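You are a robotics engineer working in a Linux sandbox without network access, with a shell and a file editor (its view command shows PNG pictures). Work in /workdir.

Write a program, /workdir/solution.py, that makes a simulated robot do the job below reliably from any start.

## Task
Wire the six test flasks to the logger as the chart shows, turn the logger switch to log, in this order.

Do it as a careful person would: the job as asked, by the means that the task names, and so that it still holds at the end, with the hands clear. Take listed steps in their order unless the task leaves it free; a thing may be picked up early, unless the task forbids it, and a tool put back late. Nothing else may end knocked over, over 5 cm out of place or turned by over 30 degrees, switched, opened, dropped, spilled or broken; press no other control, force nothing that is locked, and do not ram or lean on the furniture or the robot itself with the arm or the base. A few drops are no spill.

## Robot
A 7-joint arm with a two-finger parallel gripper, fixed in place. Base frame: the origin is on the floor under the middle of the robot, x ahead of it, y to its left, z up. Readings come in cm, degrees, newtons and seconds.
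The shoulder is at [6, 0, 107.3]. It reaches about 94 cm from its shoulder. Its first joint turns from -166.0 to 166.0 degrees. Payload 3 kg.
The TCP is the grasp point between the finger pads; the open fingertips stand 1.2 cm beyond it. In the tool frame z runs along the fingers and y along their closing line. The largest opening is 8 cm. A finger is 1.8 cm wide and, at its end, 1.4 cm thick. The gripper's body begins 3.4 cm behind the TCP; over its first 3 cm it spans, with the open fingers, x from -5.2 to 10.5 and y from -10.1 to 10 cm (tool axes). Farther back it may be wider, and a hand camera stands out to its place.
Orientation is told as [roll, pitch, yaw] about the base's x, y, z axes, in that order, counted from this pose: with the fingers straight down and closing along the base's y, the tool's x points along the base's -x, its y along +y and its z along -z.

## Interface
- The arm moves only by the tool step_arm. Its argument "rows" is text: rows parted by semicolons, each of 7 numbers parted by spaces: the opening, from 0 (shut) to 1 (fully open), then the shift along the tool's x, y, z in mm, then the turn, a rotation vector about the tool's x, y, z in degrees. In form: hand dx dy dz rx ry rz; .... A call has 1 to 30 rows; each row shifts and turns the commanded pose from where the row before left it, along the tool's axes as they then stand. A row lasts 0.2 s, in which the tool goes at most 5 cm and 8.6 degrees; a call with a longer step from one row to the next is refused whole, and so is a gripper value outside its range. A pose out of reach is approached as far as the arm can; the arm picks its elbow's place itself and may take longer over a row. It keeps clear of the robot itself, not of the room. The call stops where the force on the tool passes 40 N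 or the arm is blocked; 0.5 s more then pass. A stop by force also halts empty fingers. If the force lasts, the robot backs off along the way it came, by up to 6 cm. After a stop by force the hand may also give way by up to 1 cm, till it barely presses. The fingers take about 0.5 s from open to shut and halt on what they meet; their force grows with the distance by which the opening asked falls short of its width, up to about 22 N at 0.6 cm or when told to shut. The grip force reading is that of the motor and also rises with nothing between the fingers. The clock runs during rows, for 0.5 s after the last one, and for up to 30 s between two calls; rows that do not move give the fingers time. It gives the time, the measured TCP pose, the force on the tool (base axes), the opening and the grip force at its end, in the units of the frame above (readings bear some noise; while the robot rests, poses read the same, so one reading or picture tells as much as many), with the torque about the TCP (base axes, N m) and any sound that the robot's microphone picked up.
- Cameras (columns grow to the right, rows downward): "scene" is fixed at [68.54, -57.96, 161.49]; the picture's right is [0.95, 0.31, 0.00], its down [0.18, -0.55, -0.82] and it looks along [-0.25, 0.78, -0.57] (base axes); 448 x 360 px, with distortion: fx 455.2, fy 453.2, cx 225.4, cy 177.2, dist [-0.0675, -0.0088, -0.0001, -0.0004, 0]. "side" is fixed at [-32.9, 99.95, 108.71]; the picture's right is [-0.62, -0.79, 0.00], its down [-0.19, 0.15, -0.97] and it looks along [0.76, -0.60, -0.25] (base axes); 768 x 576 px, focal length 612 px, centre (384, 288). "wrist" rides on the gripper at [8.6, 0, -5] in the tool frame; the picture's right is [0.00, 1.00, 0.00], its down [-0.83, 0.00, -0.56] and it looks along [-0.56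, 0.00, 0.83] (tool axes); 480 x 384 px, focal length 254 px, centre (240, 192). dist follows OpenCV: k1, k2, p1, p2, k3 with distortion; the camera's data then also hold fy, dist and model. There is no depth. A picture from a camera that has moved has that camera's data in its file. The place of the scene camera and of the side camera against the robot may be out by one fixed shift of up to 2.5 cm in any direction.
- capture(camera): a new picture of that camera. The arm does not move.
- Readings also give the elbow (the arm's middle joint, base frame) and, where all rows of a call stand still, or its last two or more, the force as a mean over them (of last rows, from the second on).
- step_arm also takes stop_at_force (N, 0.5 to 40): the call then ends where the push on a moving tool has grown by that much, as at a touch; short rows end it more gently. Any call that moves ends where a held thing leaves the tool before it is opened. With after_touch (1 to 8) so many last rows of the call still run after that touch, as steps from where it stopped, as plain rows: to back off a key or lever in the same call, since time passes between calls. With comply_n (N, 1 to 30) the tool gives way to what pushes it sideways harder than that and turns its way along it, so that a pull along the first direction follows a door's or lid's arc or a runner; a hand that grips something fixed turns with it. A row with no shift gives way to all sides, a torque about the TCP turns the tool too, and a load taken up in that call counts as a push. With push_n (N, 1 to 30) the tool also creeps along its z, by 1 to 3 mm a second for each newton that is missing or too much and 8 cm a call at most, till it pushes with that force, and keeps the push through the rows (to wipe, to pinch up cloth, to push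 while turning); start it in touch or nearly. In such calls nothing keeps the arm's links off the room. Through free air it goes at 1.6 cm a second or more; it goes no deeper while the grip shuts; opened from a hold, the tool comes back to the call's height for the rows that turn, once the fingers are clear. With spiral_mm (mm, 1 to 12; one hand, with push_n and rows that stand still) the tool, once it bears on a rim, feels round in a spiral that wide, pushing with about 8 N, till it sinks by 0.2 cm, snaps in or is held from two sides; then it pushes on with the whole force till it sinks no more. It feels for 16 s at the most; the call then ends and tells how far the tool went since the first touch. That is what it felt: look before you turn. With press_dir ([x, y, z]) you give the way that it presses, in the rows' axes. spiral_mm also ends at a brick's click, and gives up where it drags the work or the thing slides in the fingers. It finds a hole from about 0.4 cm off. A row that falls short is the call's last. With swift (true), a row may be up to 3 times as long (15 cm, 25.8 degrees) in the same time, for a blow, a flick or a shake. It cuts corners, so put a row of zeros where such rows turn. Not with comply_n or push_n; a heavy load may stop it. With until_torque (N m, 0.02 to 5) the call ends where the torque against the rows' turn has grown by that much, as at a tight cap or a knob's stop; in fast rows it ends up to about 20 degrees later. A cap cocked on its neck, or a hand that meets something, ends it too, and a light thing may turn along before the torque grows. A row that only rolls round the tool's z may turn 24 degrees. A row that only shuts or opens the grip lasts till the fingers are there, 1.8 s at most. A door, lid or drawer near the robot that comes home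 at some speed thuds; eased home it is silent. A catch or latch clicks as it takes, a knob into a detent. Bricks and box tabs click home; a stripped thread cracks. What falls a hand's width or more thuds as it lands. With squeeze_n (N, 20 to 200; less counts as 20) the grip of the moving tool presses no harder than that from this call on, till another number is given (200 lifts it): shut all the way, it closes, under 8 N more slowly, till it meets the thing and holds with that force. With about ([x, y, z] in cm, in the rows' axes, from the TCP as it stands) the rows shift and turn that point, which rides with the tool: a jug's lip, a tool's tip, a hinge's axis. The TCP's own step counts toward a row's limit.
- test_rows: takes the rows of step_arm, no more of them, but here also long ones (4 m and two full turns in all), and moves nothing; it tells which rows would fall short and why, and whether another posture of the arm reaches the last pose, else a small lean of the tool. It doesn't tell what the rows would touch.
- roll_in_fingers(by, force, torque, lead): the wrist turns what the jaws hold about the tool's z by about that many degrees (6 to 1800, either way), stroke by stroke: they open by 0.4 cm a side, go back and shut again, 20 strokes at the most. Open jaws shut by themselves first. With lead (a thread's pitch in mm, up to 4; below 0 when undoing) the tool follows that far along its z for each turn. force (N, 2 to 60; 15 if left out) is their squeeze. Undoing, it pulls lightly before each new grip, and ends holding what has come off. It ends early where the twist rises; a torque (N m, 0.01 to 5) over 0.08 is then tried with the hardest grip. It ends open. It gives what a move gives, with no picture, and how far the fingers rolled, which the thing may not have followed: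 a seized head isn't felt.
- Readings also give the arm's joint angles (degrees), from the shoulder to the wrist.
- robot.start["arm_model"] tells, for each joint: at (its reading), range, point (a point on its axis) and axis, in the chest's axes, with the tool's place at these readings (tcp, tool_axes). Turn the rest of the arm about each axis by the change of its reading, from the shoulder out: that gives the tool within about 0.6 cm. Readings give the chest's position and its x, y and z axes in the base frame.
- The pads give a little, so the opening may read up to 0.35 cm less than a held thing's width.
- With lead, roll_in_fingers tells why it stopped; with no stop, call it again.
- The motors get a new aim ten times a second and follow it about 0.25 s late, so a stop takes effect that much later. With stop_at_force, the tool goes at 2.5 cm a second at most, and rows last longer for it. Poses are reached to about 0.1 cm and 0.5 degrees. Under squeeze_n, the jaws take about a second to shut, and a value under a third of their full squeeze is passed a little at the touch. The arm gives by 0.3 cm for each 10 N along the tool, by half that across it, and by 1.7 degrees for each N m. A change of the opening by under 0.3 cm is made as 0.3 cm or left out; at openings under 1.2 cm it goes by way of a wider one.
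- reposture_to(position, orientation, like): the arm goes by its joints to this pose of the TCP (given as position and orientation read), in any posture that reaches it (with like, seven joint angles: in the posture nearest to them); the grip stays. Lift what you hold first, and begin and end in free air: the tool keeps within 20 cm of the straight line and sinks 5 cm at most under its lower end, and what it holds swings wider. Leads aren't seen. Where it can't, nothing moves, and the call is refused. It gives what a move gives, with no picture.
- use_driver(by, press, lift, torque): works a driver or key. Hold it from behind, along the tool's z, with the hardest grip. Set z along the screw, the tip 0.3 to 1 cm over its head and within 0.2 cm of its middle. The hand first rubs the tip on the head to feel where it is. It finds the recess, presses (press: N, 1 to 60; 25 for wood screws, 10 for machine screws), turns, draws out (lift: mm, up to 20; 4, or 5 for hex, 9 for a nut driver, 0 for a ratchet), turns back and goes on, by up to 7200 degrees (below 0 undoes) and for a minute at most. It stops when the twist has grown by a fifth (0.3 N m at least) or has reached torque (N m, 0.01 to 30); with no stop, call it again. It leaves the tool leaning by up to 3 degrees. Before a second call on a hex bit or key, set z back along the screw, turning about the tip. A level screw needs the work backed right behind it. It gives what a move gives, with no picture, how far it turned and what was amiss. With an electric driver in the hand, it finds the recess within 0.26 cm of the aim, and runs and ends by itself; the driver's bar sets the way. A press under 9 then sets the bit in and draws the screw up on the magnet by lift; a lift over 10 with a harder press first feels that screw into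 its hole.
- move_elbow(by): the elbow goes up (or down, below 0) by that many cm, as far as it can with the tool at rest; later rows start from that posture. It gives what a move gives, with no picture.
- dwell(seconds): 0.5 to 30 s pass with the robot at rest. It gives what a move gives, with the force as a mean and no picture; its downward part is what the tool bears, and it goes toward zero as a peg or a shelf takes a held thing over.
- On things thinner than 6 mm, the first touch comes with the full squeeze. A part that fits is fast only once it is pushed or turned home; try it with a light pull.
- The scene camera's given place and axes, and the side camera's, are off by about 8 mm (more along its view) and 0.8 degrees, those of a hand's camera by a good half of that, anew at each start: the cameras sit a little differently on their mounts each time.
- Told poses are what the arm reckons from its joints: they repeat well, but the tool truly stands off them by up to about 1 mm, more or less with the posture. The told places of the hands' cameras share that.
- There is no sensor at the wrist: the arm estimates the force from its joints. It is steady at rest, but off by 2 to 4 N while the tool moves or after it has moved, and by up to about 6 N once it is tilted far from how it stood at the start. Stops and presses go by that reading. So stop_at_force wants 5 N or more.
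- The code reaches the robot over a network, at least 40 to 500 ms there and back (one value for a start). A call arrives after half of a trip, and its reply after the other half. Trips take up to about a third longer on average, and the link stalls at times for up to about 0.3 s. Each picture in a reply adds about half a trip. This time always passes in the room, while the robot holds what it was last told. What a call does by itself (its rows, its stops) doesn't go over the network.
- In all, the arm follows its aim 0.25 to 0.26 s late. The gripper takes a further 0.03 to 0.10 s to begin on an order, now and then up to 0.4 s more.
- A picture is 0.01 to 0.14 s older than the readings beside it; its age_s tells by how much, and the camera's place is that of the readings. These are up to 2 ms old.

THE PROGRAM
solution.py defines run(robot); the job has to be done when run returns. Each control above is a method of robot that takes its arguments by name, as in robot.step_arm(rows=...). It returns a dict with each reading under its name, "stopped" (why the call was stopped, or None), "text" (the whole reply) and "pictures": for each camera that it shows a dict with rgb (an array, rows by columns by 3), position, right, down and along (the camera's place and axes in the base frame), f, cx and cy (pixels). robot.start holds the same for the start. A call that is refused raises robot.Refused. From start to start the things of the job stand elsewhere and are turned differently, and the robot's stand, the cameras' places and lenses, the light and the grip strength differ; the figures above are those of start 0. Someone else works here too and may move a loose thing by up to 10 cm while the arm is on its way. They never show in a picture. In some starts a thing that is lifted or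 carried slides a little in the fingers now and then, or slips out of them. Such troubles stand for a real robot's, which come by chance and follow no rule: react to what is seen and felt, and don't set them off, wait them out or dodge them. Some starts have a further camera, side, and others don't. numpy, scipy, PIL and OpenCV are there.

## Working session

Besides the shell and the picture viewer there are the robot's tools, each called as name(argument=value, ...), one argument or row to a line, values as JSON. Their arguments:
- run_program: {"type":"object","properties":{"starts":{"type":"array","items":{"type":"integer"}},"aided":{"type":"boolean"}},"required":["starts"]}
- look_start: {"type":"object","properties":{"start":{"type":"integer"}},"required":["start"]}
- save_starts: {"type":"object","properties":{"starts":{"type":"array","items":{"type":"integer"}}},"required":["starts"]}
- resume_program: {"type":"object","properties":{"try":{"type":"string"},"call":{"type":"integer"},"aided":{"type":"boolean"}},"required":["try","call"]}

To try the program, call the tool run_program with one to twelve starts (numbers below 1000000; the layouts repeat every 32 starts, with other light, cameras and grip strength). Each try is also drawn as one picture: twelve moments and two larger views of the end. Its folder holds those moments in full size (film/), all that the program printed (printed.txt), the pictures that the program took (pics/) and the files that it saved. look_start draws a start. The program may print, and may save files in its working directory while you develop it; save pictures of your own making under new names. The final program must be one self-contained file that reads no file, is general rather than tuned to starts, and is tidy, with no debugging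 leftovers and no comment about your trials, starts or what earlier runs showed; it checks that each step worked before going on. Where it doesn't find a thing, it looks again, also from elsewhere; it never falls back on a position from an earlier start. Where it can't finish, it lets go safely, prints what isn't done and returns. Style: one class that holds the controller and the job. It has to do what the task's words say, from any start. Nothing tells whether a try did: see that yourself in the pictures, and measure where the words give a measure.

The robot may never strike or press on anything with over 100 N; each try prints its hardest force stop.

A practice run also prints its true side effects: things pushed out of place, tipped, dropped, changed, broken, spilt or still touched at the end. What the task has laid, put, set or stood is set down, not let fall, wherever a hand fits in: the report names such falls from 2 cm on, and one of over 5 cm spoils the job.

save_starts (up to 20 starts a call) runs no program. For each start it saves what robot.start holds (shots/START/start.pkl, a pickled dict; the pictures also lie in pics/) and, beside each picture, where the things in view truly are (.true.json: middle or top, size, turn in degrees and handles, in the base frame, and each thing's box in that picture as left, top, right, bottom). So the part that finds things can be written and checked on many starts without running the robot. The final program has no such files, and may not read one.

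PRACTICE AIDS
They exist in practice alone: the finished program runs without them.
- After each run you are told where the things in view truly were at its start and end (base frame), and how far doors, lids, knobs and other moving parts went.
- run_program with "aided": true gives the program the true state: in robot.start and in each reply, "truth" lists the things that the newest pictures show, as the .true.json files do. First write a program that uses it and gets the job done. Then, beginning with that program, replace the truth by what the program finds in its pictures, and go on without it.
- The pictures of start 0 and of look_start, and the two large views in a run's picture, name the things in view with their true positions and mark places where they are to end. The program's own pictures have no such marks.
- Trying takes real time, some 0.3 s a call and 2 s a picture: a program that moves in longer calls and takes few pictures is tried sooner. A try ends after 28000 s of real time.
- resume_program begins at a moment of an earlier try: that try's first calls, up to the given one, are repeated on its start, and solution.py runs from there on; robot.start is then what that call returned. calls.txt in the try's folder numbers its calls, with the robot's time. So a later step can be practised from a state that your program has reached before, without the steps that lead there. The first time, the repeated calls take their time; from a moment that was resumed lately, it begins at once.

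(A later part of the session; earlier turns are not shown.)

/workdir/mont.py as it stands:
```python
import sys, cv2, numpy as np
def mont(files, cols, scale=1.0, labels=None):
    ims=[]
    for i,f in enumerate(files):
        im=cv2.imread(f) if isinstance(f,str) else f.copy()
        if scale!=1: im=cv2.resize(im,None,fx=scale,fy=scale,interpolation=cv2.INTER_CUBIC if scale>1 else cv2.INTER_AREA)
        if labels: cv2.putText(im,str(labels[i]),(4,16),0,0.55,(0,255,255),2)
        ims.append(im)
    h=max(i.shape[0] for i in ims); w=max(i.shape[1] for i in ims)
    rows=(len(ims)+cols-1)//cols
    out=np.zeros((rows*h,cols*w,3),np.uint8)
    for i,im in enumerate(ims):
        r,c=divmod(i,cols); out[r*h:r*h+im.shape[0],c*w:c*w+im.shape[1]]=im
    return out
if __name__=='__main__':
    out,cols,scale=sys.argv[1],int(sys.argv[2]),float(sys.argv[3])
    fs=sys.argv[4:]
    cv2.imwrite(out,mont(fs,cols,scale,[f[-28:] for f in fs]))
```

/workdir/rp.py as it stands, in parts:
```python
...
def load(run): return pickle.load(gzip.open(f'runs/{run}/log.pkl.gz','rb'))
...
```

```bash
cd /workdir; cat src/00_head.py src/10_motion.py src/60_job.py
```

```text
"""Wire six test flasks to a logger as the chart shows, then turn the logger's switch to LOG.

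Lengths are in cm and angles in degrees. Nearly everything is worked out in the rig frame: its
origin is on the bench under the middle of the logger's front, x points into the logger, y to
the left and z up.
"""
from contextlib import suppress
from functools import partial
from itertools import product
from types import SimpleNamespace

import cv2
import numpy as np
from scipy import ndimage
from scipy.optimize import least_squares, linear_sum_assignment
from scipy.spatial import cKDTree
from scipy.spatial.transform import Rotation


def turn(axis, angle):
    return Rotation.from_euler(axis, angle, degrees=True).as_matrix()


def grid(xs, ys, zs):
    return np.array([(x, y, z) for x in xs for y in ys for z in zs], float)


def ramp(value, low, high):
    return np.clip((value - low) / (high - low), 0, 1)


def wrap(angle):
    return (angle + 180) % 360 - 180


def sample(image, uv):
    """Bilinear values of an image at pixel places of any shape (..., 2)."""
    at = [uv[..., 1], uv[..., 0]]
    if image.ndim == 2:
        return ndimage.map_coordinates(image, at, order=1, mode='nearest')
    return np.stack([sample(image[..., k], uv) for k in range(image.shape[2])], -1)


class Stuck(Exception):
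    """The job cannot be carried on."""


class Wirer:
    # The rig's dimensions.
    BENCH_HEIGHT = 73.0
    CHANNELS = grid([0], [10, 6, 2, -2, -6, -10], [4.0])
    FLASKS = grid([-0.05], [37, 28.5, 20, -20, -28.5, -37], [15.0])
    KNOB = np.array([6.0, 0.0, 11.2])
    EDGE = -30.0
    CHART_COLUMNS = (-0.92, 2.16)
    SOLIDS = np.array([[(0, -13, -1), (12, 13, 8.2)], [(-0.2, 16.5, -1), (10, 40.5, 18)], [(-0.2, -40.5, -1), (10, -16.5, 18)],
                       [(-1.3, 15.5, -1), (10, 41.5, 0.9)], [(-1.3, -41.5, -1), (10, -15.5, 0.9)]])
    # Half the size of a plug's body, and the leads' colours as multiples of the bench's.
    PLUG = np.array([1.5, 0.65, 0.65])
    PLUG_ROUNDING = 0.15
    CABLE = 0.22
    SLEEVE = ((-1.5, 0.43), (-2.6, 0.22))
    COLOURS = {'red': (2.28, 0.57, 0.43), 'orange': (2.72, 1.09, 0.33), 'yellow': (2.67, 1.72, 0.38),
               'green': (0.70, 1.35, 0.63), 'blue': (0.66, 0.88, 1.42), 'white': (2.77, 2.10, 1.73)}
    BLACK = (0.46, 0.36, 0.31)
    # The robot's dimensions.
    SHOULDER = np.array([6.0, 0.0, 107.3])
    FINGERS_DOWN = np.diag([-1.0, 1.0, -1.0])
    HAND = np.r_[grid([-1.7, 1.7], [-10.1, -7.5, 7.5, 10.1], [-4, -9]),
                 grid([-2.8, 2.8], [-5, -2.5, 2.5, 5], [-4.5, -9]),
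                 grid([-5.2], [-1.7, 0, 1.7], [-4.3, -9]), grid([10.5], [-2, 0, 2], [-5.5, -8]),
                 grid([-0.9, 0.9], [-2.4, 0, 2.4], [1.3])]
    GRIP_Z = 1.85
    GRIPPED = 1.23
    PINCH_Z = 1.4
    PINCH_OPENING = 1.6
    PINCHED = 0.35
    UNSAFE = 3.0
    REACH = 69.0
    MOST_YAW = 165.0
    # Where the TCP stands, and the hand's tilt, to look over the bench.
    LOOKOUTS = [((-15, y, 24), -14) for y in (0, 31, -31)] + [((-8, y, 26), -5) for y in (0, 20, -20, 42, -42)]

    def __init__(self, robot):
        self.robot = robot
        self.reading = robot.start
        self.origin, self.axes = np.zeros(3), np.eye(3)
        self.aim = self.measured()
        self.opening = robot.start['grip_width']
        self.mount = np.zeros(6)
        self.bias = np.zeros(3)
        self.bench = None
        self.sockets = []
        self.heard = set()
        self.missed = []
        self.doubt = None
        self.moves = dict.fromkeys(self.COLOURS, 0)
        place, axes = self.camera_data(robot.start['pictures']['wrist'])
        self.tool_in_camera = (self.aim[0] - place) @ axes, axes.T @ self.aim[1]

    # ---------------------------------------------------------------- motion

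    def measured(self):
        """The TCP's place and axes in the base frame."""
        axes = Rotation.from_euler('xyz', self.reading['orientation'], degrees=True).as_matrix()
        return np.array(self.reading['position'], float), axes @ self.FINGERS_DOWN

    def tool(self):
        """The TCP's place and axes in the rig frame."""
        place, axes = self.measured()
        return (place - self.origin) @ self.axes, self.axes.T @ axes

    def hand(self, yaw=0.0, tilt=0.0, roll=0.0):
        """Tool axes in the rig frame; tilt swings the fingertips ahead, roll to the left."""
        return turn('z', yaw) @ turn('x', roll) @ turn('y', -tilt) @ self.FINGERS_DOWN

    def stretch(self, place, axes):
        """The least distance from shoulder to wrist that a tool pose needs."""
        flange = self.origin + self.axes @ (place - 20.7 * axes[:, 2]) - self.SHOULDER
        along = flange @ self.axes @ axes[:, 2]
        return np.hypot(np.sqrt(max(flange @ flange - along ** 2, 0)) - 8.8, along)

    def bearing(self, place):
        """The direction of a point of the rig frame from the shoulder, in the base frame."""
        x, y, _ = self.origin + self.axes @ place - self.SHOULDER
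        return np.degrees(np.arctan2(y, x))

    def least_yaw(self, place):
        """How far clockwise the last joint lets the hand turn at a place."""
        return self.bearing(place) - self.rig_pose()[3] - 105

    def headroom(self, place, axes, retreat=0):
        """How far the hand stays from the logger, the flask racks and the plugs that stick in them, in
        a tool pose and while it draws back from there along its fingers."""
        solids = np.array([*self.SOLIDS, *(socket.place + [[-4.1, -1.3, -0.65], [0, 1.3, 0.65]]
                                           for socket in self.sockets if socket.filled)])
        points = (place + (self.HAND[:, None] - grid([0], [0], np.arange(retreat + 1))).reshape(-1, 3) @ axes.T)[:, None]
        return np.maximum(solids[:, 0] - points, points - solids[:, 1]).max(2).min()

    def send(self, rows, **options):
        """Runs rows of (shift in cm, turn), both in tool axes. Tells whether they all ran."""
        for first in range(0, len(rows), 30):
            part = rows[first:first + 30]
            text = '; '.join(' '.join(f'{v:.4f}' for v in (min(self.opening / 8, 1), *shift * 10, *rotation))
                             for shift, rotation in part)
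            self.reading = self.robot.step_arm(rows=text, **options)
            self.heard.update(sound for sound in ('snap', 'click') if sound in str(self.reading.get('heard')))
            place, axes = self.aim
            for shift, rotation in part:
                place = place + axes @ shift
                axes = axes @ Rotation.from_rotvec(rotation, degrees=True).as_matrix()
            self.aim = place, axes
            if self.reading['stopped']:
                self.aim = self.measured()
                return False
        return True

    def move(self, *poses, step=4.0, swing=7.0, settle=False, **options):
        """Goes in straight lines through tool poses (place, axes) of the rig frame. With settle,
        the arm comes to full rest, and later moves count from where it then stands."""
        rows, (place, axes) = [], self.aim
        for goal, goal_axes in poses:
            goal, goal_axes = self.origin + self.axes @ np.asarray(goal, float), self.axes @ goal_axes
            rotation = Rotation.from_matrix(axes.T @ goal_axes).as_rotvec(degrees=True)
            count = int(max(np.linalg.norm(goal - place) / step, np.linalg.norm(rotation) / swing)) + 1
            for k in range(count):
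                now = axes @ Rotation.from_rotvec(rotation * k / count, degrees=True).as_matrix()
                rows.append((now.T @ (goal - place) / count, rotation / count))
            place, axes = goal, goal_axes
        arrived = self.send(rows + [(np.zeros(3), np.zeros(3))] * 2 * settle, **options)
        if settle:
            self.aim = self.measured()
        return arrived

    def shift(self, by, **options):
        """Shifts the commanded pose by a vector of the rig frame."""
        place, axes = self.aim
        return self.move(((place - self.origin) @ self.axes + by, self.axes.T @ axes), **options)

    def grip(self, opening):
        """Opens or shuts the fingers and tells how far apart they ended."""
        self.opening = opening
        if not self.send([(np.zeros(3), np.zeros(3))]):
            self.send([(np.zeros(3), np.zeros(3))])
        return self.reading['grip_width']


    def straighten(self, place, axes):
        """Brings the arm back to the posture with the elbow on top, if it has strayed from that or from a
        pose in free air. The camera's calibration holds for that posture."""
        if abs(self.reading['joint angles'][2]) < 30 and np.linalg.norm(self.tool()[0] - place) < 1:
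            return
        bearing, place = self.bearing(place), self.origin + self.axes @ place
        angles = Rotation.from_matrix(self.axes @ axes @ self.FINGERS_DOWN).as_euler('xyz', degrees=True)
        dbg('  straighten', len(self.robot.log), np.rint(self.reading['joint angles']))
        with suppress(self.robot.Refused):
            self.reading = self.robot.reposture_to(position=place.tolist(), orientation=angles.tolist(),
                                                   like=[bearing, 10, 0, 130, 0, 50, wrap(bearing - angles[2])])
            self.aim = self.measured()
        dbg('    ->', np.rint(self.reading['joint angles']), self.measured()[0] - place)

    def travel(self, place, axes):
        """Goes to a pose above the rig by way of free air."""
        here, held = self.tool()
        way = [(here - held[:, 2] * (20 - here[2]) / -held[2, 2], held)] if here[2] < 19 else []
        if self.move(*way, (place, axes), settle=True):
            self.straighten(place, axes)

    # ---------------------------------------------------------------- handling plugs

    def hover(self, place, axes, opening):
        """Goes to just above a pose on the bench and gives the picture from there, or None if stopped."""
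        self.opening = opening
        if self.move((place - 15 * axes[:, 2], axes)) and self.move((place - 5 * axes[:, 2], axes), step=2, settle=True):
            return self.paint(self.look())
        return None

    def seize(self, place, axes, width):
        """Lowers the open fingers to a pose and shuts them. Tells whether they hold a thing of some width."""
        opening = self.opening
        self.move((place - 3.5 * axes[:, 2], axes), step=2)
        self.move((place, axes), step=0.5, stop_at_force=8, settle=True)
        dbg('  down', self.tool()[0] - place, self.reading['force'])
        if self.tool()[0][2] < place[2] + 0.35 and abs(self.grip(0) - width) < 0.2:
            return True
        dbg('  BAD GRIP', self.reading['grip_width'], self.tool()[0][2] - place[2])
        self.grip(opening)
        return False

    def pick(self, plug, grip):
        """Takes a plug from the bench. Gives its middle in tool axes, or None if it was not got."""
        pose, view = plug.pose, self.hover(*self.grip_pose(plug.pose, grip), grip.opening)
        close = view and self.read_plug([view], plug.colour, pose, [0.8, 0.8, 0, 12, 0, 0])
        dbg('  hover', len(self.robot.log), close and (close.pose - plug.pose)[[0, 1, 3]], close and close.score)
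        if close and abs(wrap(close.pose[3] - pose[3])) < 30:
            ahead, aside, _ = (close.pose[:3] - pose[:3]) @ turn('z', pose[3])
            pose = np.r_[self.along(pose, np.clip(ahead, -0.3, 0.3), aside), pose[3] + wrap(close.pose[3] - pose[3]) / 2, pose[4:]]
        if view and self.coverage(view, plug.colour, pose) > 0.4 and self.seize(*self.grip_pose(pose, grip), self.GRIPPED):
            place, axes = self.tool()
            return (pose[:3] - place) @ axes * [1, 0, 1]
        self.missed.append((plug.colour, plug.pose[:3]))
        self.doubt = plug
        return None

    def pick_cable(self, plug, pinch):
        """Takes a cable from the bench. Tells whether it was got."""
        axes = self.hand(pinch.pose[3], pinch.tilt)
        view = self.hover(np.r_[pinch.pose[:2], self.PINCH_Z], axes, self.PINCH_OPENING)
        if view:
            asides = np.arange(-2, 2.01, 0.1)
            points = np.array([[self.along(pinch.pose, ahead, aside) for ahead in (-0.5, 0, 0.5)] for aside in asides])
            found = ndimage.gaussian_filter1d(sample(view.colour[plug.colour], self.project(view, points)).mean(1), 1.5)
            best = np.argmax(found - 0.1 * np.abs(asides))
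            dbg('  pinch', len(self.robot.log), asides[best], found[best])
            if found[best] > 0.3 and self.seize(np.r_[points[best, 1, :2], self.PINCH_Z], axes, self.PINCHED):
                return True
        self.missed.append((plug.colour, pinch.pose[:3]))
        self.doubt = plug
        return False

    def release(self):
        """Opens the fingers and draws them clear."""
        self.aim = self.measured()
        self.grip(min(self.reading['grip_width'] + 1, 8))
        place, axes = self.tool()
        self.move((place - 3 * axes[:, 2], axes), step=1.5)

    def drag(self, *poses):
        """Moves low among the leads. Where one of them holds the hand back, it gives way and ends there."""
        start = self.tool()[0]
        if not self.move(*poses, step=1.5, swing=6, stop_at_force=10):
            dbg('  SNAGGED', self.tool()[0], self.reading['force'])
            back = (start - self.tool()[0]) * [1, 1, 0]
            self.shift(back * min(2.5 / (np.linalg.norm(back) + 0.1), 1), step=0.5)

    def put_down(self, spot, tilt):
        """Lays the held plug on the bench at a spot, pointing at the rig."""
        here, held = self.tool()
        axes = self.hand(0, tilt)
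        self.drag((np.r_[min(here[0] - 1, -8), here[1], max(here[2], 5)], held), (np.r_[spot[:2] + [1, 0], 5], axes))
        place, axes = self.tool()
        self.move((np.r_[place[:2] - [1, 0], self.GRIP_Z + 0.1], axes), step=0.5, stop_at_force=8)
        self.release()

    def relocate(self, view, plug, rivals, by_cable=False):
        """Moves a plug to a free place, by its body or else by its cable. Tells whether it was tried."""
        grip, pinch = None if by_cable else self.best_grip(view, plug), self.best_pinch(view, plug)
        if grip and grip.cost + self.pinned(view, plug) < (0.3 + pinch.cost if pinch else self.UNSAFE):
            spot = self.parking_place(view, plug, rivals, 0)
            dbg('  PARK', plug.colour, plug.pose[[0, 1, 3]], spot[:2], grip.cost, pinch and pinch.cost)
            if self.pick(plug, grip) is not None:
                self.put_down(spot + [grip.ahead, 0, 0], grip.tilt)
        elif pinch:
            spot = self.parking_place(view, plug, rivals, pinch.behind)
            dbg('  TOW', plug.colour, plug.pose[[0, 1, 3]], spot[:2], pinch.pose[[0, 1, 3]], pinch.behind, pinch.cost, grip and grip.cost)
            if self.pick_cable(plug, pinch):
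                self.tow(plug, pinch, spot)
        else:
            return False
        self.moves[plug.colour] += 1
        return True

    def tow(self, plug, pinch, spot):
        """Draws a plug along behind its held cable: first out the way the cable runs, then to a spot, but
        never so far as to tug at the lead's other end."""
        here, held = self.tool()
        axes, height = self.hand(self.MOST_YAW * pinch.flipped), self.PINCH_Z + 1.6
        out = here + 4 * (1 if pinch.flipped else -1) * turn('z', pinch.pose[3])[:, 0]
        end = np.clip(spot[0] - pinch.behind, self.EDGE + 1.5, -16)
        way = np.array([here[:2], [np.clip(out[0], self.EDGE, here[0]), out[1]], [min(end + 5, -15), spot[1]], [end, spot[1]]])
        for anchor in self.anchors(plug.colour):
            tail = anchor[:2] - [4.1, 0]
            length = 0.85 * (0.5 * len(plug.cable) + 2.6 - pinch.behind + np.linalg.norm(plug.cable[-1, :2] - tail))
            spans = np.linalg.norm(way - tail, axis=1, keepdims=True)
            way = tail + (way - tail) * np.minimum(max(length, spans[0, 0]) / spans, 1)
            dbg('  leash', length, spans.ravel())
        self.drag(*zip(np.c_[way, [height, height, height, self.PINCH_Z + 0.4]], (held, held, axes, axes)))
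        dbg('  towed', self.reading['grip_width'], self.reading['force'])
        self.release()

    def push(self, home, axes):
        """Pushes the held plug to where the tool has it home. A pin that binds in its hole is pushed harder,
        and one that meets the rim feels for the hole. Tells whether the plug was heard to snap in."""
        self.heard.clear()
        self.move((home + [0.9, 0, 0], axes), step=0.2, stop_at_force=20)
        dbg('  push', self.tool()[0] - home, self.reading['force'], self.reading.get('heard'))
        if 'snap' not in self.heard and self.reading['grip_width'] > 1 and self.tool()[0][0] < home[0] - 0.8:
            self.send([(np.zeros(3), np.zeros(3))] * 5, push_n=20, spiral_mm=4, press_dir=axes[0].tolist())
            dbg('  SPIRAL', self.tool()[0] - home, self.reading['force'], self.reading.get('heard'))
            self.aim = self.measured()
        if 'snap' not in self.heard and self.reading['grip_width'] > 1 and self.tool()[0][0] > home[0] - 0.8:
            self.shift([-0.3, 0, 0], settle=True)
            self.shift([1.8, 0, 0], step=0.2, stop_at_force=30)
            dbg('  HARDER', self.tool()[0] - home, self.reading['force'], self.reading.get('heard'))
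        return 'snap' in self.heard

    def plug_in(self, socket, held, tilt):
        """Carries the held plug to a socket, sees how it sits in the fingers and pushes it home. Tells
        whether that worked. Where the hole has drawn the tool aside, later plugs aim there too."""
        def pose(out, up=0):
            axes = self.hand(0, tilt, roll)
            return socket.place + self.bias + [-self.PLUG[0] - out, 0, up] - axes @ held, axes

        roll = self.roll_for(socket, tilt)[0]
        here, axes = self.tool()
        lifted = here - 5 * axes[:, 2]
        over, level = pose(4, 3)
        self.move((lifted, axes), (np.r_[min(lifted[0], -10), (lifted[1] + over[1]) / 2, over[2]], level), (over, level), step=3)
        for _ in range(3):
            if not self.move(pose(3.2), step=1.5, settle=True) or abs(self.reading['grip_width'] - self.GRIPPED) > 0.25:
                dbg('  LOST', self.reading['grip_width'])
                return False
            place, axes = self.tool()
            believed = np.r_[place + axes @ (held * [1, 0, 1]), 0, 0, roll]
            seen = self.fit_held(self.look(), believed)
            dbg('  held', len(self.robot.log), (seen - believed)[[0, 1, 2, 4]], self.reading['grip_width'], np.rint(self.reading['joint angles']))
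            held, tilt = (seen[:3] - place) @ axes * [1, 0.5, 1], tilt - seen[4]
            if not -3 < tilt < 30 or self.headroom(*pose(0)) < -0.2:
                dbg('  ASKEW', tilt, self.headroom(*pose(0)))
                return False
            self.move(pose(2.0), step=1, settle=True)
            if self.push(*pose(0)):
                self.bias += np.clip(self.tool()[0] - pose(0)[0], -0.12, 0.12) * [0, 0.6, 0.4]
                return True
            self.shift([-2, 0, 0], step=0.5)
        return False

    # ---------------------------------------------------------------- the job

    def fill(self, socket, plug, grip):
        """Tries to put a plug into its socket; if that fails, the plug is laid down again."""
        dbg('--', plug.colour, socket.name, 'try', socket.tries, {k: round(float(v), 2) for k, v in vars(grip).items()})
        socket.tries += 1
        held = self.pick(plug, grip)
        if held is not None:
            socket.filled = grip.tilt < 30 and self.plug_in(socket, held, grip.tilt)
            if socket.filled:
                self.release()
            elif self.reading['grip_width'] < 0.15:
                self.release()
                self.inspect([socket])
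            else:
                self.put_down(np.r_[min(plug.pose[0], -11), plug.pose[1]], 12)
        return True

    def catch(self, sockets, side):
        """Seeks a plug for one of some sockets that does not lie flat but hangs from other leads or leans
        on something, and tries to plug it in. Tells whether there was one."""
        self.opening, views = 8, []
        for aside in (0, 9, -9):
            self.travel((-10, np.clip(side, -32, 32) + aside, 25), self.hand(0, -8))
            views.append(self.paint(self.look()))
        for socket in sockets:
            plug = self.hanging_plug(views, socket.colour, side)
            dbg('  STEREO', len(self.robot.log), socket.colour, plug and plug.pose, plug and plug.score)
            if not plug or (plug.pose[2] < 1.1 and abs(plug.pose[4]) < 12) or self.misses(plug.colour, plug.pose, 1) > 1:
                continue
            grips = [SimpleNamespace(tilt=tilt, ahead=-0.5, aside=0, opening=3) for tilt in range(10, 100, 6)]
            costs = [self.awkwardness(*self.grip_pose(plug.pose, grip)) + 0.01 * grip.tilt
                     + self.UNSAFE * (abs(grip.tilt + plug.pose[4]) > 38) for grip in grips]
            if min(costs) < self.UNSAFE:
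                return self.fill(socket, plug, grips[np.argmin(costs)])
        return False

    def steps(self, view, sockets):
        """What could be done towards filling some sockets, best first: plugging in, or moving a plug that
        is hard to get at or in the way. Each step tells whether it could be tried."""
        options, steps = list(filter(None, (self.assess(view, socket) for socket in sockets))), []
        for option in options:
            if option.grip.cost < self.UNSAFE:
                steps.append((option.delay + option.trouble + option.harm,
                              partial(self.fill, option.socket, option.plug, option.grip)))
            plug, effort = (option.victim, option.trouble) if option.harm > option.trouble else (option.plug, 0)
            effort += 0.65 + 0.6 * self.pinned(view, plug) + 0.2 * self.moves[plug.colour]
            rivals = [other for other in options if other.plug is not plug]
            steps.append((option.delay + effort, partial(self.relocate, view, plug, rivals)))
        return [step for _, step in sorted(steps, key=lambda step: step[0])]

    def advance(self, sockets):
        """Tries one step towards filling some sockets, looking from one place after another till there is
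        one. A plug that has just been missed may be off the bench. Tells whether a step was found."""
        doubt, self.doubt = self.doubt, None
        if doubt and self.catch([socket for socket in sockets if socket.colour == doubt.colour], doubt.pose[1]):
            return True
        side, views = np.mean([socket.place[1] for socket in sockets]), []
        for place, tilt in sorted(self.LOOKOUTS, key=lambda lookout: (lookout[1], abs(lookout[0][1] - side))):
            views.append(self.survey(place, tilt))
            if any(step() for step in self.steps(views[-1], sockets)) or (len(views) < 3 and self.catch(sockets, place[1])):
                return True
        ends = [(view, self.loose_end(view, socket)) for socket in sockets for view in views[:3]]
        ends.sort(key=lambda end: 20 * self.moves[end[1].colour] - len(end[1].cable))
        dbg('  UNSEEN', [(end.colour, len(end.cable)) for _, end in ends])
        return any(self.relocate(view, end, [], by_cable=True) for view, end in ends)

    def standing_out(self, view, socket):
        """How far the plug in a socket stands out from its home, or None if no plug of the right colour shows."""
        outs = np.arange(-0.3, 1.8, 0.05)
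        poses = np.c_[socket.place - grid(self.PLUG[0] + outs, [0], [0]), np.zeros((len(outs), 3))]
        sleeve = self.edge_strengths(view, poses, 1.5)[:, :12].mean(1)
        best = sleeve.argmax()
        dbg('    %s out %.2f sleeve %.2f cover %.2f' % (socket.name, outs[best], sleeve[best], self.coverage(view, socket.colour, poses[best])), '#v')
        if sleeve[best] > (0.3 if socket.colour == 'white' else 0.15) and self.coverage(view, socket.colour, poses[best]) > 0.5:
            return outs[best]
        return None

    def press_home(self, socket, out):
        """Takes hold of a plug that stands out of its socket and pushes it in."""
        place = socket.place + [-2 - out, 0, self.GRIP_Z - self.PLUG[2]]
        axes = self.hand(0, 12, self.roll_for(socket, 12)[0])
        dbg('  PRESS', socket.name, out)
        if self.hover(place, axes, 2.4) and self.seize(place, axes, self.GRIPPED):
            self.push(place + [out, 0, 0], axes)
        self.release()

    def inspect(self, sockets):
        """Looks at some neighbouring sockets to learn which of them are filled. Those that do not seem
        so are looked at from other sides as well."""
        for aside in (0, 4, -4):
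            place = np.mean([socket.place for socket in sockets], 0) + [-5, aside, 10]
            self.opening = 8
            self.travel((-9, place[1], 24), self.hand(0, 5))
            self.move((place, self.hand()), settle=True)
            view = self.paint(self.look())
            for socket in sockets:
                out = self.standing_out(view, socket)
                socket.filled = out is not None and out < 0.7
                if out is not None and not socket.filled:
                    self.press_home(socket, out)
            sockets = [socket for socket in sockets if not socket.filled]
            dbg('inspect', len(self.robot.log), 'EMPTY' * bool(sockets), *[socket.name for socket in sockets])
            if not sockets:
                return

    def wire(self):
        """Fills the logger's sockets, then those of each rack of flasks, and checks them all."""
        groups = [[socket for socket in self.sockets if round(socket.place[1] / 30) == side] for side in (0, 1, -1)]
        for _ in range(3):
            for group in groups:
                for _ in range(8 + 2 * len(group)):
                    sockets = [socket for socket in group if not socket.filled]
                    if not sockets or not self.advance(sockets):
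                        break
            for group in groups:
                self.inspect(group)
            dbg('RESULT', [socket.name for socket in self.sockets if not socket.filled], 'tries', sum(socket.tries for socket in self.sockets), 'moves', sum(self.moves.values()))
            if all(socket.filled for socket in self.sockets):
                return
        raise Stuck('not every plug could be put in')

    def knob_angle(self):
        """Where the white mark on the knob points: 0 is OFF and -90 is LOG."""
        self.opening = 8
        self.travel((2, 0, 23), self.hand())
        view, angles = self.look(), np.arange(-135, 46, 3)
        lines = grid(np.linspace(0.3, 1.4, 7), [-0.22, 0, 0.22], [0]) @ turn('z', angles[:, None]).transpose(0, 2, 1)
        points = self.KNOB + grid(*[np.linspace(-0.3, 0.3, 13)] * 2, [0])[:, None, None] + lines
        grey = sample(view.grey, self.project(view, points)).reshape(-1, len(angles), 7, 3)
        ridge = (grey[..., 1] - grey[..., ::2].max(-1)).mean(-1).max(0)
        dbg('knob at', len(self.robot.log), angles[ridge.argmax()], ridge.max())
        return angles[ridge.argmax()]

    def turn_knob(self, start):
        """Turns the knob clockwise from an angle to its stop. The hand leans away from the chart behind it."""
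        def pose(angle, up=0):
            return self.KNOB + [-0.2 - 0.18 * up, 0, up], turn('y', -10) @ self.hand(angle)

        self.opening = 3
        self.move(pose(start, 10), pose(start, 3))
        self.move(pose(start), step=0.6, stop_at_force=8, settle=True)
        if 0.7 < self.grip(0) < 1.6:
            self.move(*map(pose, np.r_[np.arange(start - 6, -80, -6), np.arange(-80, -95, -1.5)]), until_torque=0.6)
        dbg('knob', self.reading.get('heard'), self.reading['grip_width'], self.reading['force'], self.reading['moment'], self.reading['joint angles'])
        self.release()

    def switch_to_log(self):
        for attempt in range(4):
            angle = self.knob_angle()
            if abs(angle + 90) < 12:
                return
            if attempt < 3:
                self.turn_knob(angle if angle < -10 else 0)
        raise Stuck('the switch did not turn')

    def let_go(self):
        """Lays down whatever the fingers hold."""
        if self.opening == 0:
            here = self.tool()[0]
            if here[0] < 0 and self.reading['grip_width'] > 0.15:
                self.put_down(np.r_[-14, here[1]], 12)
            else:
                self.release()

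    def work(self):
        """Does the whole job and draws the hand clear."""
        try:
            self.sockets = self.read_chart(self.find_rig()[1][0])
            self.wire()
            self.switch_to_log()
            print('All six flasks are wired and the logger is switched to LOG.')
        except (Stuck, self.robot.Refused) as trouble:
            left = [f'{socket.colour} plug in {socket.name}' for socket in self.sockets if not socket.filled]
            print(f'Stopped: {trouble}. Not done:', ', '.join((left if self.sockets else ['wiring']) + ['switch to LOG']))
        if self.sockets:
            with suppress(self.robot.Refused):
                self.let_go()
                self.travel((-15, 0, 28), self.hand())
```

```bash
cd /workdir; ls runs/016*44* ; cat runs/016_start44/dbg.txt | cut -c1-200 | tail -90
```

```text
calls.txt
dbg.txt
film
film.png
log.pkl.gz
pics
printed.txt
solution.py
    red grip 0.09 pinned 0.00 harm 1.13 yellow delay 0.33 #v
    yellow grip 0.13 pinned 0.15 harm 0.00 red delay 0.25 #v
    green grip 0.32 pinned 0.00 harm 0.00 red delay 0.26 #v
-- yellow flask B try 0 {'tilt': 12.0, 'ahead': -0.5, 'aside': 0.0, 'opening': 2.4, 'cost': 0.13}
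  hover 140 [0.13 0.12 0.26] 0.62
  down [0.03 0.01 0.03] [-1.9, 2.0, -0.3]
  held score 0.33 #v
  held 146 [0.03 0.04 0.06 0.84] 1.2 [ 39.  19.  -4. 126. -13.  26.  47.]
   [stop #148] stopped in row 15: the force on the tool changed by as much as was ask
  push [0.08 0.02 0.05] [-4.5, -0.1, 0.8] snap
survey 152 re(-14.4,42.8,4)0.78 gr(-16.1,32.6,31)0.77
    red grip 0.08 pinned 0.00 harm 0.45 green delay 0.33 #v
    green grip 0.14 pinned 0.46 harm 0.00 red delay 0.26 #v
-- red flask A try 0 {'tilt': 12.0, 'ahead': -0.5, 'aside': 0.0, 'opening': 2.4, 'cost': 0.08}
  hover 155 [0.22 0.01 1.96] 0.65
  down [-0.01 -0.01 -0.06] [-0.5, 2.7, 0.0]
  held score 0.28 #v
  held 161 [ 0.05  0.   -0.02  1.12] 1.2 [ 41.  26.   0. 113. -16.  32.  54.]
   [stop #163] stopped in row 15: the force on the tool changed by as much as was ask
  push [ 0.14 -0.01 -0.04] [-1.9, 0.8, -0.2] snap
survey 167 gr(-16.0,32.6,32)0.79
    green grip 1.06 pinned 0.20 harm 0.00 None delay 0.26 #v
  TOW green [-15.98  32.65  32.35] [-10.  31.] [-20.55  29.51  56.35] 5.6 0.31 1.06
  pinch 170 0.0 0.8297518
  down [ 0.03 -0.02 -0.02] [-0.1, 2.1, 1.1]
  leash 39.89 [25.53 24.71 23.66 24.14]
  towed 0.22 [0.8, 1.9, 0.2]
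survey 178 gr(-10.4,30.5,-8)0.81
    green grip 0.12 pinned 0.17 harm 0.00 None delay 0.20 #v
-- green flask C try 0 {'tilt': 12.0, 'ahead': -0.5, 'aside': 0.0, 'opening': 2.4, 'cost': 0.12}
  hover 181 [ 0.07 -0.03  1.2 ] 0.64
  down [ 0.01 -0.01 -0.05] [-0.6, -0.6, 0.3]
  held score 0.24 #v
  held 187 [0.21 0.03 0.01 0.47] 1.2 [ 38.  13. -10. 135.  -9.  21.  36.]
   [stop #189] stopped in row 13: the force on the tool changed by as much as was ask
  push [-0.16 -0.03  0.02] [-2.6, 1.4, -0.6] None
   [stop #191] stopped in row 8: the force on the tool changed by as much as was aske
  HARDER [-0.19  0.   -0.  ] [-6.5, 0.2, 3.8] snap
  straighten 194 [  3.   1. -34. 132.  -8.  59. -27.]
    -> [  3.   1. -34. 132.  -8.  60. -27.] [-0.03  0.02  0.03]
survey 196 or(-9.4,-42.9,0)0.80 bl(-13.2,-33.1,-22)0.75 wh(-10.7,-38.5,-23)0.85
    orange grip 0.06 pinned 0.00 harm 1.91 blue delay 0.28 #v
    blue grip 0.11 pinned 0.00 harm 0.00 orange delay 0.23 #v
    white grip 0.00 pinned 0.00 harm 0.00 orange delay 0.25 #v
-- white flask E try 0 {'tilt': 12.0, 'ahead': -0.5, 'aside': 0.0, 'opening': 2.4, 'cost': 0.0}
  hover 199 [ 0.84 -0.23  4.83] 0.6
  down [-0.01  0.07  0.04] [-1.1, 2.0, -0.2]
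  held score 0.33 #v
  held 205 [-0.44  0.03  0.03  0.09] 1.2 [ -8.  13. -18. 136.  24.  23. -45.]
   [stop #207] stopped in row 15: the force on the tool changed by as much as was ask
  push [0.05 0.   0.  ] [-4.1, 0.7, 1.3] snap
survey 211 or(-9.4,-42.8,2)0.79 bl(-13.2,-33.0,-22)0.77
    orange grip 0.00 pinned 0.00 harm 1.00 blue delay 0.28 #v
    blue grip 0.10 pinned 0.17 harm 0.00 orange delay 0.23 #v
-- blue flask D try 0 {'tilt': 12.0, 'ahead': -0.5, 'aside': 0.0, 'opening': 2.4, 'cost': 0.1}
  hover 214 [ 0.18 -0.1  -1.28] 0.59
  down [-0.01 -0.01  0.02] [-0.6, 0.5, -0.2]
  held score 0.27 #v
  held 220 [0.03 0.05 0.03 1.46] 1.2 [ -1.   9. -15. 143.  18.  18. -32.]
   [stop #222] stopped in row 15: the force on the tool changed by as much as was ask
  push [ 0.17  0.02 -0.01] [-0.3, 1.2, -0.8] snap
survey 226 or(-9.4,-42.9,2)0.80
    orange grip 0.00 pinned 0.00 harm 0.00 None delay 0.28 #v
-- orange flask F try 0 {'tilt': 12.0, 'ahead': -0.5, 'aside': 0.0, 'opening': 2.4, 'cost': 0.0}
  hover 229 [ 0.25  0.05 -2.79] 0.65
  down [ 0.05 -0.06 -0.03] [0.8, 3.1, 0.4]
  held score 0.3 #v
  held 235 [-0.02  0.02 -0.01  0.27] 1.2 [-13.  19. -20. 126.  28.  28. -55.]
   [stop #237] stopped in row 15: the force on the tool changed by as much as was ask
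  push [ 0.17 -0.04 -0.01] [-0.5, 1.3, -0.7] snap
    channel 2 out 0.10 sleeve 0.41 cover 1.00 #v
    channel 5 out 0.10 sleeve 0.44 cover 1.00 #v
    channel 3 out 0.15 sleeve 0.48 cover 1.00 #v
    channel 1 out 0.10 sleeve 0.31 cover 1.00 #v
    channel 6 out 0.10 sleeve 0.31 cover 1.00 #v
    channel 4 out 0.15 sleeve 0.50 cover 1.00 #v
inspect 242 
    flask A out 0.10 sleeve 0.39 cover 1.00 #v
    flask B out 0.05 sleeve 0.40 cover 1.00 #v
    flask C out 0.45 sleeve 0.23 cover 1.00 #v
inspect 245 
    flask F out -0.00 sleeve 0.42 cover 1.00 #v
    flask D out -0.00 sleeve 0.36 cover 0.97 #v
    flask E out 0.05 sleeve 0.46 cover 1.00 #v
inspect 248 
RESULT [] tries 12 moves 3
knob at 250 0 146.83391
   [stop #254] stopped in row 23: the torque grew by the amount asked; the commanded 
knob click 1.18 [0.3, 1.8, -1.1] [-0.41, 0.3, 0.33] [33.3, 29.9, -27.0, 121.6, 26.4, 25.5, 77.1]
knob at 258 -90 107.46668
```

```bash
cd /workdir; cat src/20_camera.py src/40_plugs.py src/45_held.py src/47_cables.py
```

```text
    # ---------------------------------------------------------------- cameras

    @staticmethod
    def camera_data(picture):
        left, _, right = np.linalg.svd(np.array([picture[k] for k in ('right', 'down', 'along')], float).T)
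        return np.array(picture['position'], float), left @ right

    def view(self, picture, on_hand=True):
        """A picture with its camera's told pose and the fingers' opening."""
        rgb, (place, axes) = np.asarray(picture['rgb'], np.float32), self.camera_data(picture)
        return SimpleNamespace(
            rgb=rgb, grey=rgb.mean(2), place=place, axes=axes, on_hand=on_hand, dist=picture.get('dist'),
            focal=np.array([picture['f'], picture.get('fy', picture['f'])]),
            centre=np.array([picture['cx'], picture['cy']]) - 0.5, width=self.reading['grip_width'])

    def look(self, camera='wrist'):
        return self.view(self.robot.capture(camera=camera)['pictures'][camera], camera == 'wrist')

    def camera(self, view):
        """The camera's place and axes in the rig frame, with its mounting error taken out."""
        place, axes = view.place, view.axes
        if view.on_hand:
            place = place + axes @ self.mount[:3]
            axes = axes @ Rotation.from_rotvec(self.mount[3:], degrees=True).as_matrix()
        return (place - self.origin) @ self.axes, self.axes.T @ axes

    def tool_of(self, view):
        """The tool's pose in the rig frame when a picture was taken."""
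        place, axes = self.tool_in_camera
        return (view.place + view.axes @ place - self.origin) @ self.axes, self.axes.T @ view.axes @ axes

    def project(self, view, points):
        place, axes = self.camera(view)
        local = (points - place) @ axes
        flat = local[..., :2] / np.maximum(local[..., 2:], 0.5)
        if view.dist is not None:
            r2 = np.minimum((flat ** 2).sum(-1, keepdims=True), 1)
            flat = flat * (1 + view.dist[0] * r2 + view.dist[1] * r2 ** 2)
        return flat * view.focal + view.centre

    def pixels_per_cm(self, view, point):
        place, axes = self.camera(view)
        return view.focal[0] / max((point - place) @ axes[:, 2], 1)

    def on_plane(self, view, uv, axis, value):
        """Where the wrist camera's rays meet the plane on which one rig coordinate has a value."""
        place, axes = self.camera(view)
        flat = (np.asarray(uv, float) - view.centre) / view.focal
        rays = np.concatenate([flat, np.ones_like(flat[..., :1])], -1) @ axes.T
        return place + rays * ((value - place[axis]) / rays[..., axis])[..., None]

    @staticmethod
    def inside(view, uv, margin=0):
        size = np.array(view.grey.shape[::-1])
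        return np.all((uv >= margin) & (uv <= size - 1 - margin), -1)


    # ---------------------------------------------------------------- seeing plugs and cables

    def learn_bench(self, view):
        """Takes the bench's colour, against which all other colours are judged."""
        uv = self.project(view, grid(np.arange(-22, -2, 0.5), np.arange(-25, 25, 0.5), [0]))
        self.bench = np.median(sample(view.rgb, uv[self.inside(view, uv)]), 0)

    def paint(self, view):
        """Adds maps to a view: how much of each pixel has each lead's colour, and how much is black.
        A pixel is taken for a blend of one colour with the bench's, in more or less light."""
        def features(rgb, oddness):
            log = np.log(rgb + 25)
            return np.c_[log - 0.8 * log.mean(1, keepdims=True), oddness]

        tints = np.array([*self.COLOURS.values(), self.BLACK])
        kind, share, light = grid(range(len(tints)), np.linspace(0, 1, 11), np.linspace(-1.1, 0.3, 15)).T
        plain, tinted = (np.minimum((self.bench + 2) * tint * np.exp(light)[:, None] - 2, 255)
                         for tint in (1, tints[kind.astype(int)]))
        blends = plain + (tinted - plain) * share[:, None]
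        pixels = cv2.GaussianBlur(view.rgb, (0, 0), 0.7).reshape(-1, 3)
        oddness = np.maximum(-0.06 * light, 0.25 * light)
        nearest = cKDTree(features(blends, oddness)).query(features(pixels, 0 * pixels[:, 0]))[1]
        kind, share = (values[nearest].reshape(view.grey.shape) for values in (kind, share))
        votes = [cv2.GaussianBlur(share ** 2 * (kind == k), (0, 0), 0.9) for k in range(len(tints))]
        kind, share = np.argmax(votes, 0), np.float32(ramp(share, 0.25, 0.75))
        *maps, view.black = (share * (kind == k) for k in range(len(tints)))
        view.colour, view.leads = dict(zip(self.COLOURS, maps)), sum(maps)
        return view

    def outline(self, view, centres, axes):
        """Pixel places, outward normals and weights along the outlines of plug bodies in several poses."""
        half = self.PLUG - self.PLUG_ROUNDING
        signs = np.array([np.roll([0, first, second], k) for k, count in enumerate((7, 3, 3))
                          for first in (-1, 1) for second in (-1, 1) for _ in range(count)])
        spread = np.concatenate([np.tile(np.linspace(-1, 1, 2 * count + 1)[1::2], 4) for count in (7, 3, 3)])
        ways = 1 - np.abs(signs)
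        points = centres[:, None] + np.einsum('nij,kj->nki', axes, (signs + ways * spread[:, None]) * half)
        uv = self.project(view, points)
        along = self.project(view, points + 0.1 * np.einsum('nij,kj->nki', axes, ways)) - uv
        length = np.linalg.norm(along, axis=2) + 1e-9
        normals = along[..., ::-1] * [1, -1] / length[..., None]
        normals *= np.sign(((uv - self.project(view, centres)[:, None]) * normals).sum(2, keepdims=True))
        eye = np.einsum('ni,nij->nj', self.camera(view)[0] - centres, axes)
        on_outline = (signs * eye[:, None] > half).sum(2) == 1
        uv = uv + normals * self.PLUG_ROUNDING * self.pixels_per_cm(view, centres[0])
        return uv, normals, on_outline * length * self.inside(view, uv, 1)

    def plug_scores(self, view, colour, poses, reach):
        """How well plugs in these poses (x, y, z, yaw, pitch, roll) fit the edges of a colour."""
        uv, normals, weights = self.outline(view, poses[:, :3], self.plug_axes(poses))
        found = view.colour[colour]
        contrast = sum(sample(found, uv - k * reach * normals) - sample(found, uv + k * reach * normals)
                       for k in (0.4, 1))
        return (contrast * weights).sum(1) / (2 * weights.sum(1) + 1e-9)

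    @staticmethod
    def plug_axes(poses):
        return Rotation.from_euler('ZYX', poses[..., 3:] * [1, -1, 1], degrees=True).as_matrix()

    def fit_plug(self, views, colour, pose, spread):
        """The plug pose near a given one that fits some pictures best, and its score; spread is how far to search."""
        random, scale = np.random.default_rng(0), self.pixels_per_cm(views[0], pose[:3])
        poses = np.array([pose], float)
        for shrink in (1, 0.5, 0.25, 0.12, 0.06, 0.03):
            tried = poses[random.integers(len(poses), size=260 * len(views) ** 2)]
            poses = np.vstack([poses, tried + random.uniform(-1, 1, tried.shape) * spread * shrink])
            scores = np.mean([self.plug_scores(view, colour, poses, max(0.45 * shrink * scale, 1.8)) for view in views], 0)
            poses = poses[np.argsort(-scores)[:6]]
        return poses[0], scores.max()

    def open_bench(self, view, points):
        """Which points are over the bench, beside the rig, and in plain sight of the camera."""
        on_rig = np.all((points[..., None, :] > self.SOLIDS[:, 0] - 0.2) & (points[..., None, :] < self.SOLIDS[:, 1] + 0.2), -1)
        return (~on_rig.any(-1) & (points[..., 0] > self.EDGE) & ((points[..., 0] < 0) | (np.abs(points[..., 1]) > 42))
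                & self.inside(view, self.project(view, points), 2) & ~self.hidden(view, points))

    def loose_colour(self, view, colour, cells):
        """How much a picture shows of a colour at some points of the open bench, leaving out plugs in sockets."""
        found = sample(view.colour[colour], self.project(view, cells)) * self.open_bench(view, cells)
        for socket in self.sockets:
            if socket.filled and socket.colour == colour:
                plug = self.project(view, socket.place - grid([1, 2.5, 4, 5.5], [0], [0]))
                for behind in self.on_plane(view, plug, 2, self.PLUG[2]):
                    found[np.linalg.norm(cells - behind, axis=-1) < 1.5] = 0
        return found

    def loose_plugs(self, view, colours):
        """The plugs of some colours that lie on the bench in a picture."""
        xs, ys = np.arange(self.EDGE, 8, 0.2), np.arange(-56, 56, 0.2)
        cells, plugs = grid(xs, ys, [self.PLUG[2]]).reshape(len(xs), len(ys), 3), []
        for colour in colours:
            blobs = cv2.GaussianBlur(self.loose_colour(view, colour, cells), (0, 0), 3.2)
            peaks = (blobs > 0.3) & (blobs >= cv2.dilate(blobs, np.ones((9, 9))))
            found = [self.read_plug([view], colour, np.r_[centre, 0, 0, 0], [0.8, 0.8, 0, 90, 0, 0])
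                     for centre in cells[peaks][np.argsort(-blobs[peaks])[:6]]]
            for plug in sorted(filter(None, found), key=lambda plug: -plug.score):
                if all(np.linalg.norm(plug.pose[:3] - other.pose[:3]) > 1.2 for other in plugs):
                    plugs.append(plug)
        return plugs

    def hanging_plug(self, views, colour, side):
        """The plug of a colour at whatever height and slant, from pictures taken side by side, or None."""
        cells, votes = grid(np.arange(-26, -1.5, 0.35), side + np.arange(-20, 20, 0.35), np.arange(0.6, 13, 0.5)), 0
        for view in views:
            pixels = np.dstack(np.indices(view.grey.shape)[::-1])
            found = self.loose_colour(view, colour, self.on_plane(view, pixels, 2, self.PLUG[2]))
            votes = votes + sample(cv2.GaussianBlur(found, (0, 0), 5), self.project(view, cells))
        return self.read_plug(views, colour, np.r_[cells[votes.argmax()], 0, 0, 0], [0.8, 0.8, 1, 90, 70, 45])

    def coverage(self, view, colour, pose):
        """How much of a plug's body in some pose shows a colour."""
        body = pose[:3] + grid([-1.1, -0.4, 0.4, 1.1], [-0.4, 0.4], [0.2]) @ self.plug_axes(pose).T
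        return sample(view.colour[colour], self.project(view, body)).mean()

    def read_plug(self, views, colour, pose, spread):
        """The plug that some pictures show near a pose, or None. Its black sleeve and its cable tell the
        tail from the pin."""
        pose, score = self.fit_plug(views, colour, pose, np.array(spread))
        way, tails = self.plug_axes(pose)[:, 0], np.zeros(2)
        for view, (end, sense) in product(views, enumerate((1, -1))):
            sleeve, cable = (self.project(view, pose[:3] - sense * np.outer(along, way))
                             for along in ([2.0, 2.2, 2.4], [3.0, 3.3, 3.6]))
            tails[end] += (ramp(sample(view.grey, sleeve) / self.bench.mean(), 0.95, 0.6).mean()
                           + sample(view.colour[colour], cable).mean()) / len(views)
        way = way if tails[0] >= tails[1] else -way
        pose[3:] = np.degrees([np.arctan2(way[1], way[0]), np.arcsin(way[2]), 0])
        whole = self.inside(views[0], self.project(views[0], pose[:3] + np.outer([-2.6, 2.6], way)), 4).all()
        if len(views) > 1: dbg('   fit', pose, score, tails, whole, '#v')  # dev
        covered = np.mean([self.coverage(view, colour, pose) for view in views])
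        if whole and score > 0.4 and tails.max() > 0.6 and covered > 0.5:
            return SimpleNamespace(colour=colour, pose=pose, score=score)
        return None

    def hidden(self, view, points):
        """Which points lie behind the fingers in a wrist picture."""
        if not view.on_hand:
            return np.zeros(points.shape[:-1], bool)
        (place, axes), eye = self.tool_of(view), self.camera(view)[0]
        eye, local = (eye - place) @ axes, (points - place) @ axes
        reach = (eye[0] - 1.0) / np.maximum(eye[0] - local[..., 0], 1e-3)
        _, aside, along = np.moveaxis(eye + (local - eye) * reach[..., None], -1, 0)
        flare = np.maximum(-along, 0) * 0.9
        return (reach < 1) & (along < 1.7) & (np.abs(np.abs(aside) - view.width / 2 - 0.55 - flare / 2) < 1.1 + flare / 2)

    def held_edges(self, view, poses):
        """Pixel places and normals of the edges of a plug that is seen from behind and above: the two ends
        of its sleeve (the first twelve, with normals out of the black), the front of its top, its flanks
        and its lower rear corners."""
        long, wide, high = self.PLUG - self.PLUG_ROUNDING
        arcs = [(x, radius * np.sin(a), radius * np.cos(a), 0, sense * np.cos(a), -sense * np.sin(a), 0)
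                for (x, radius), sense in zip(self.SLEEVE, (1, -1)) for a in np.linspace(-1.1, 1.1, 6)]
        edges = [(long, y, high + 0.07, 0, 1, 0, 1) for y in np.linspace(-0.35, 0.35, 5)]
        for side in (-1, 1):
            edges += [(x, side * wide, high, -side, 0, 0, 1) for x in (-1.2, -0.8, -0.2)]
            edges += [(-long, side * wide, z, 0, 0, -side, 1) for z in (-0.35, -0.1, 0.15, 0.4)]
            edges += [(-long, side * wide, -high, 0, -1, -side * 0.6, 1)]
        points, axes = np.array(arcs + edges), self.plug_axes(poses).transpose(0, 2, 1)
        places = poses[:, None, :3] + points[:, :3] @ axes
        uv = self.project(view, places)
        along = self.project(view, places + 0.05 * points[:, 3:6] @ axes) - uv
        normals = along[..., ::-1] * [-1, 1] / np.linalg.norm(along, axis=2, keepdims=True)
        place, camera_axes = self.camera(view)
        scale = view.focal[0] / ((places - place) @ camera_axes[:, 2])
        return uv + normals * (self.PLUG_ROUNDING * points[:, 6] * scale)[..., None], normals

    def edge_strengths(self, view, poses, reach):
        """How clearly a picture shows each of those edges, from 0 to 1, for plugs in several poses."""
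        image = cv2.GaussianBlur(view.rgb + 15, (0, 0), 0.6) ** 0.5 / 6
        uv, normals = self.held_edges(view, poses)
        step = sample(image, uv + reach * normals) - sample(image, uv - reach * normals)
        strength = np.c_[step[:, :12].max(2).clip(0), np.linalg.norm(step[:, 12:], axis=2) / 1.5]
        return strength / (strength + 1)

    def fit_held(self, view, pose):
        """The pose of the plug between the fingers, sought near the one it is believed to have. The front
        edge is easily confused with shadows and print, so it counts only in the last fine steps."""
        spread = np.array([0.5, 0.1, 0.3, 0.5, 10, 1])
        random, poses = np.random.default_rng(0), np.array([pose], float)
        for shrink, count, reach in ((2, 6000, 2.5), (0.5, 2400, 1.8), (0.25, 1200, 1.2), (0.1, 400, 1), (0.04, 300, 1)):
            tried = poses[random.integers(len(poses), size=count)]
            poses = np.vstack([poses, tried + random.uniform(-1, 1, tried.shape) * spread * shrink * [1, 1, 1, 0, 1, 0]])
            strengths = self.edge_strengths(view, poses, reach)
            strengths[:, 12:17] *= reach <= 1
            scores = strengths.mean(1) - 0.01 * np.linalg.norm((poses - pose) / spread, axis=1)
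            poses = poses[np.argsort(-scores)[:count // 80]]
        dbg('  held score', scores.max(), '#v')
        return poses[0]

    def trace(self, view, colour, start, headings, length=45):
        """Follows a cable over the bench from a point, also where it passes under other leads. Gives
        points 0.5 cm apart."""
        own = cv2.GaussianBlur(view.colour[colour], (0, 0), 1.0)
        bends = np.array([-26, -15, -6, 0, 6, 15, 26])
        headings = np.array(headings, float)
        paths, gains = np.tile(np.r_[start[:2], self.CABLE], (len(headings), 1, 1)), np.zeros((len(headings), 1))
        for _ in range(2 * length):
            parents = np.repeat(np.arange(len(paths)), len(bends))
            bend = np.tile(bends, len(paths))
            headings = headings[parents] + bend
            points = paths[parents, -1] + 0.5 * np.c_[np.cos(np.radians(headings)), np.sin(np.radians(headings)), 0 * bend]
            uv = self.project(view, points)
            support = np.maximum(sample(own, uv), 0.25 * sample(view.leads, uv)) * self.inside(view, uv)
            total = gains[parents, -1] + support - 0.3 - (bend / 55) ** 2
            order = np.argsort(-total)
            distinct = np.unique(np.rint(np.c_[points[:, :2] / 0.15, headings / 12][order]), axis=0, return_index=True)[1]
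            kept = order[np.sort(distinct)[:120]]
            paths = np.hstack([paths[parents[kept]], points[kept, None]])
            headings, gains = headings[kept], np.c_[gains[parents[kept]], total[kept]]
        return paths[0, :gains[0].argmax() + 1]
```

```bash
cd /workdir; cat src/dev.py; cat rp.py | head -40; python3 - <<'E'
import gzip,pickle
L=pickle.load(gzip.open('runs/016_start44/log.pkl.gz'))
print(type(L),len(L))
for i in range(186,196):
    e=L[i]
    print(i,[ (k if not isinstance(k,dict) else {a:(b if a!='pictures' and a!='text' else '') for a,b in k.items()}) for k in e] if isinstance(e,(tuple,list)) else e)
E
cat runs/016_start44/printed.txt | tail -30
```

```text
class Recorder:
    """Development only: records every call and reply."""
    def __init__(self, robot):
        self._r = robot; self.start = robot.start; self.Refused = robot.Refused; self.log = []
    def __getattr__(self, name):
        def call(**k):
            try:
                r = getattr(self._r, name)(**k)
            except self._r.Refused as e:
                self.log.append((name, k, ('refused', str(e)))); raise
            self.log.append((name, k, r))
            if r.get('stopped'): dbg('   [stop #%d]' % len(self.log), r['stopped'][:70])
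            return r
        return call
    def save(self):
        import pickle, gzip
        with gzip.open('log.pkl.gz', 'wb', compresslevel=1) as f:
            pickle.dump((self.start, self.log), f)


_DBG = []
def dbg(*a):
    if not _DBG: _DBG.append(open('dbg.txt', 'w'))
    print(*[np.round(x, 2) if isinstance(x, (np.ndarray, float)) else x for x in a], file=_DBG[0], flush=True)
import pickle,gzip,numpy as np,cv2
from types import SimpleNamespace
from core import *
from mont import mont
def load(run): return pickle.load(gzip.open(f'runs/{run}/log.pkl.gz','rb'))
class End(BaseException): pass
class Replay:
    class Refused(Exception): pass
    def __init__(s,run): s.start,s.log=load(run); s.i=0
    def __getattr__(s,name):
        def call(**k):
            if s.i>=len(s.log): raise End('end of log')
            n,kk,r=s.log[s.i]
            if n!=name: raise End(f'diverged at {s.i}: {name} vs {n}')
            s.i+=1
            if isinstance(r,tuple): raise s.Refused(r[1])
            return r
        return call
def views(run,w=None):
    start,log=load(run); w=w or Wirer(SimpleNamespace(start=start)); out=[]
    for i,(n,k,r) in enumerate(log):
        if isinstance(r,tuple): continue
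        if n=='capture':
            v=w.view(r['pictures'][k['camera']]); v.on_hand=k['camera']=='wrist'; v.call=i+1; v.truth=r.get('truth'); out.append(v)
        else: w.reading=r
    return w,out
def calibrated(run):
    r=Replay(run); w=Wirer(r); w.sightings=w.find_rig(); n=r.i
    w,vs=views(run,w)
    return w,[v for v in vs if v.call>n]
def truth_plugs(s,w):
    import json
    seen={}
    for c in ['scene','wrist','side']:
        for th in json.load(open(f'shots/{s%32}/pics/000_{c}.true.json'))['things']:
            if 'plug' in th['name']: seen[tuple(th['centre'])]=(th['name'].split()[0],(np.array(th['centre'])-w.origin)@w.axes,wrap(th['yaw']+90-w.rig_pose()[3]))
    return list(seen.values())
def bgr(v): return np.ascontiguousarray(np.clip(v.rgb[...,::-1],0,255).astype(np.uint8))
PAL={'red':(0,0,255),'orange':(0,140,255),'yellow':(0,255,255),'green':(0,200,0),'blue':(255,60,0),'white':(255,255,255)}
def painted(v):
<class 'tuple'> 2
All six flasks are wired and the logger is switched to LOG.Traceback (most recent call last):
  File "<stdin>", line 5, in <module>
IndexError: tuple index out of range
```

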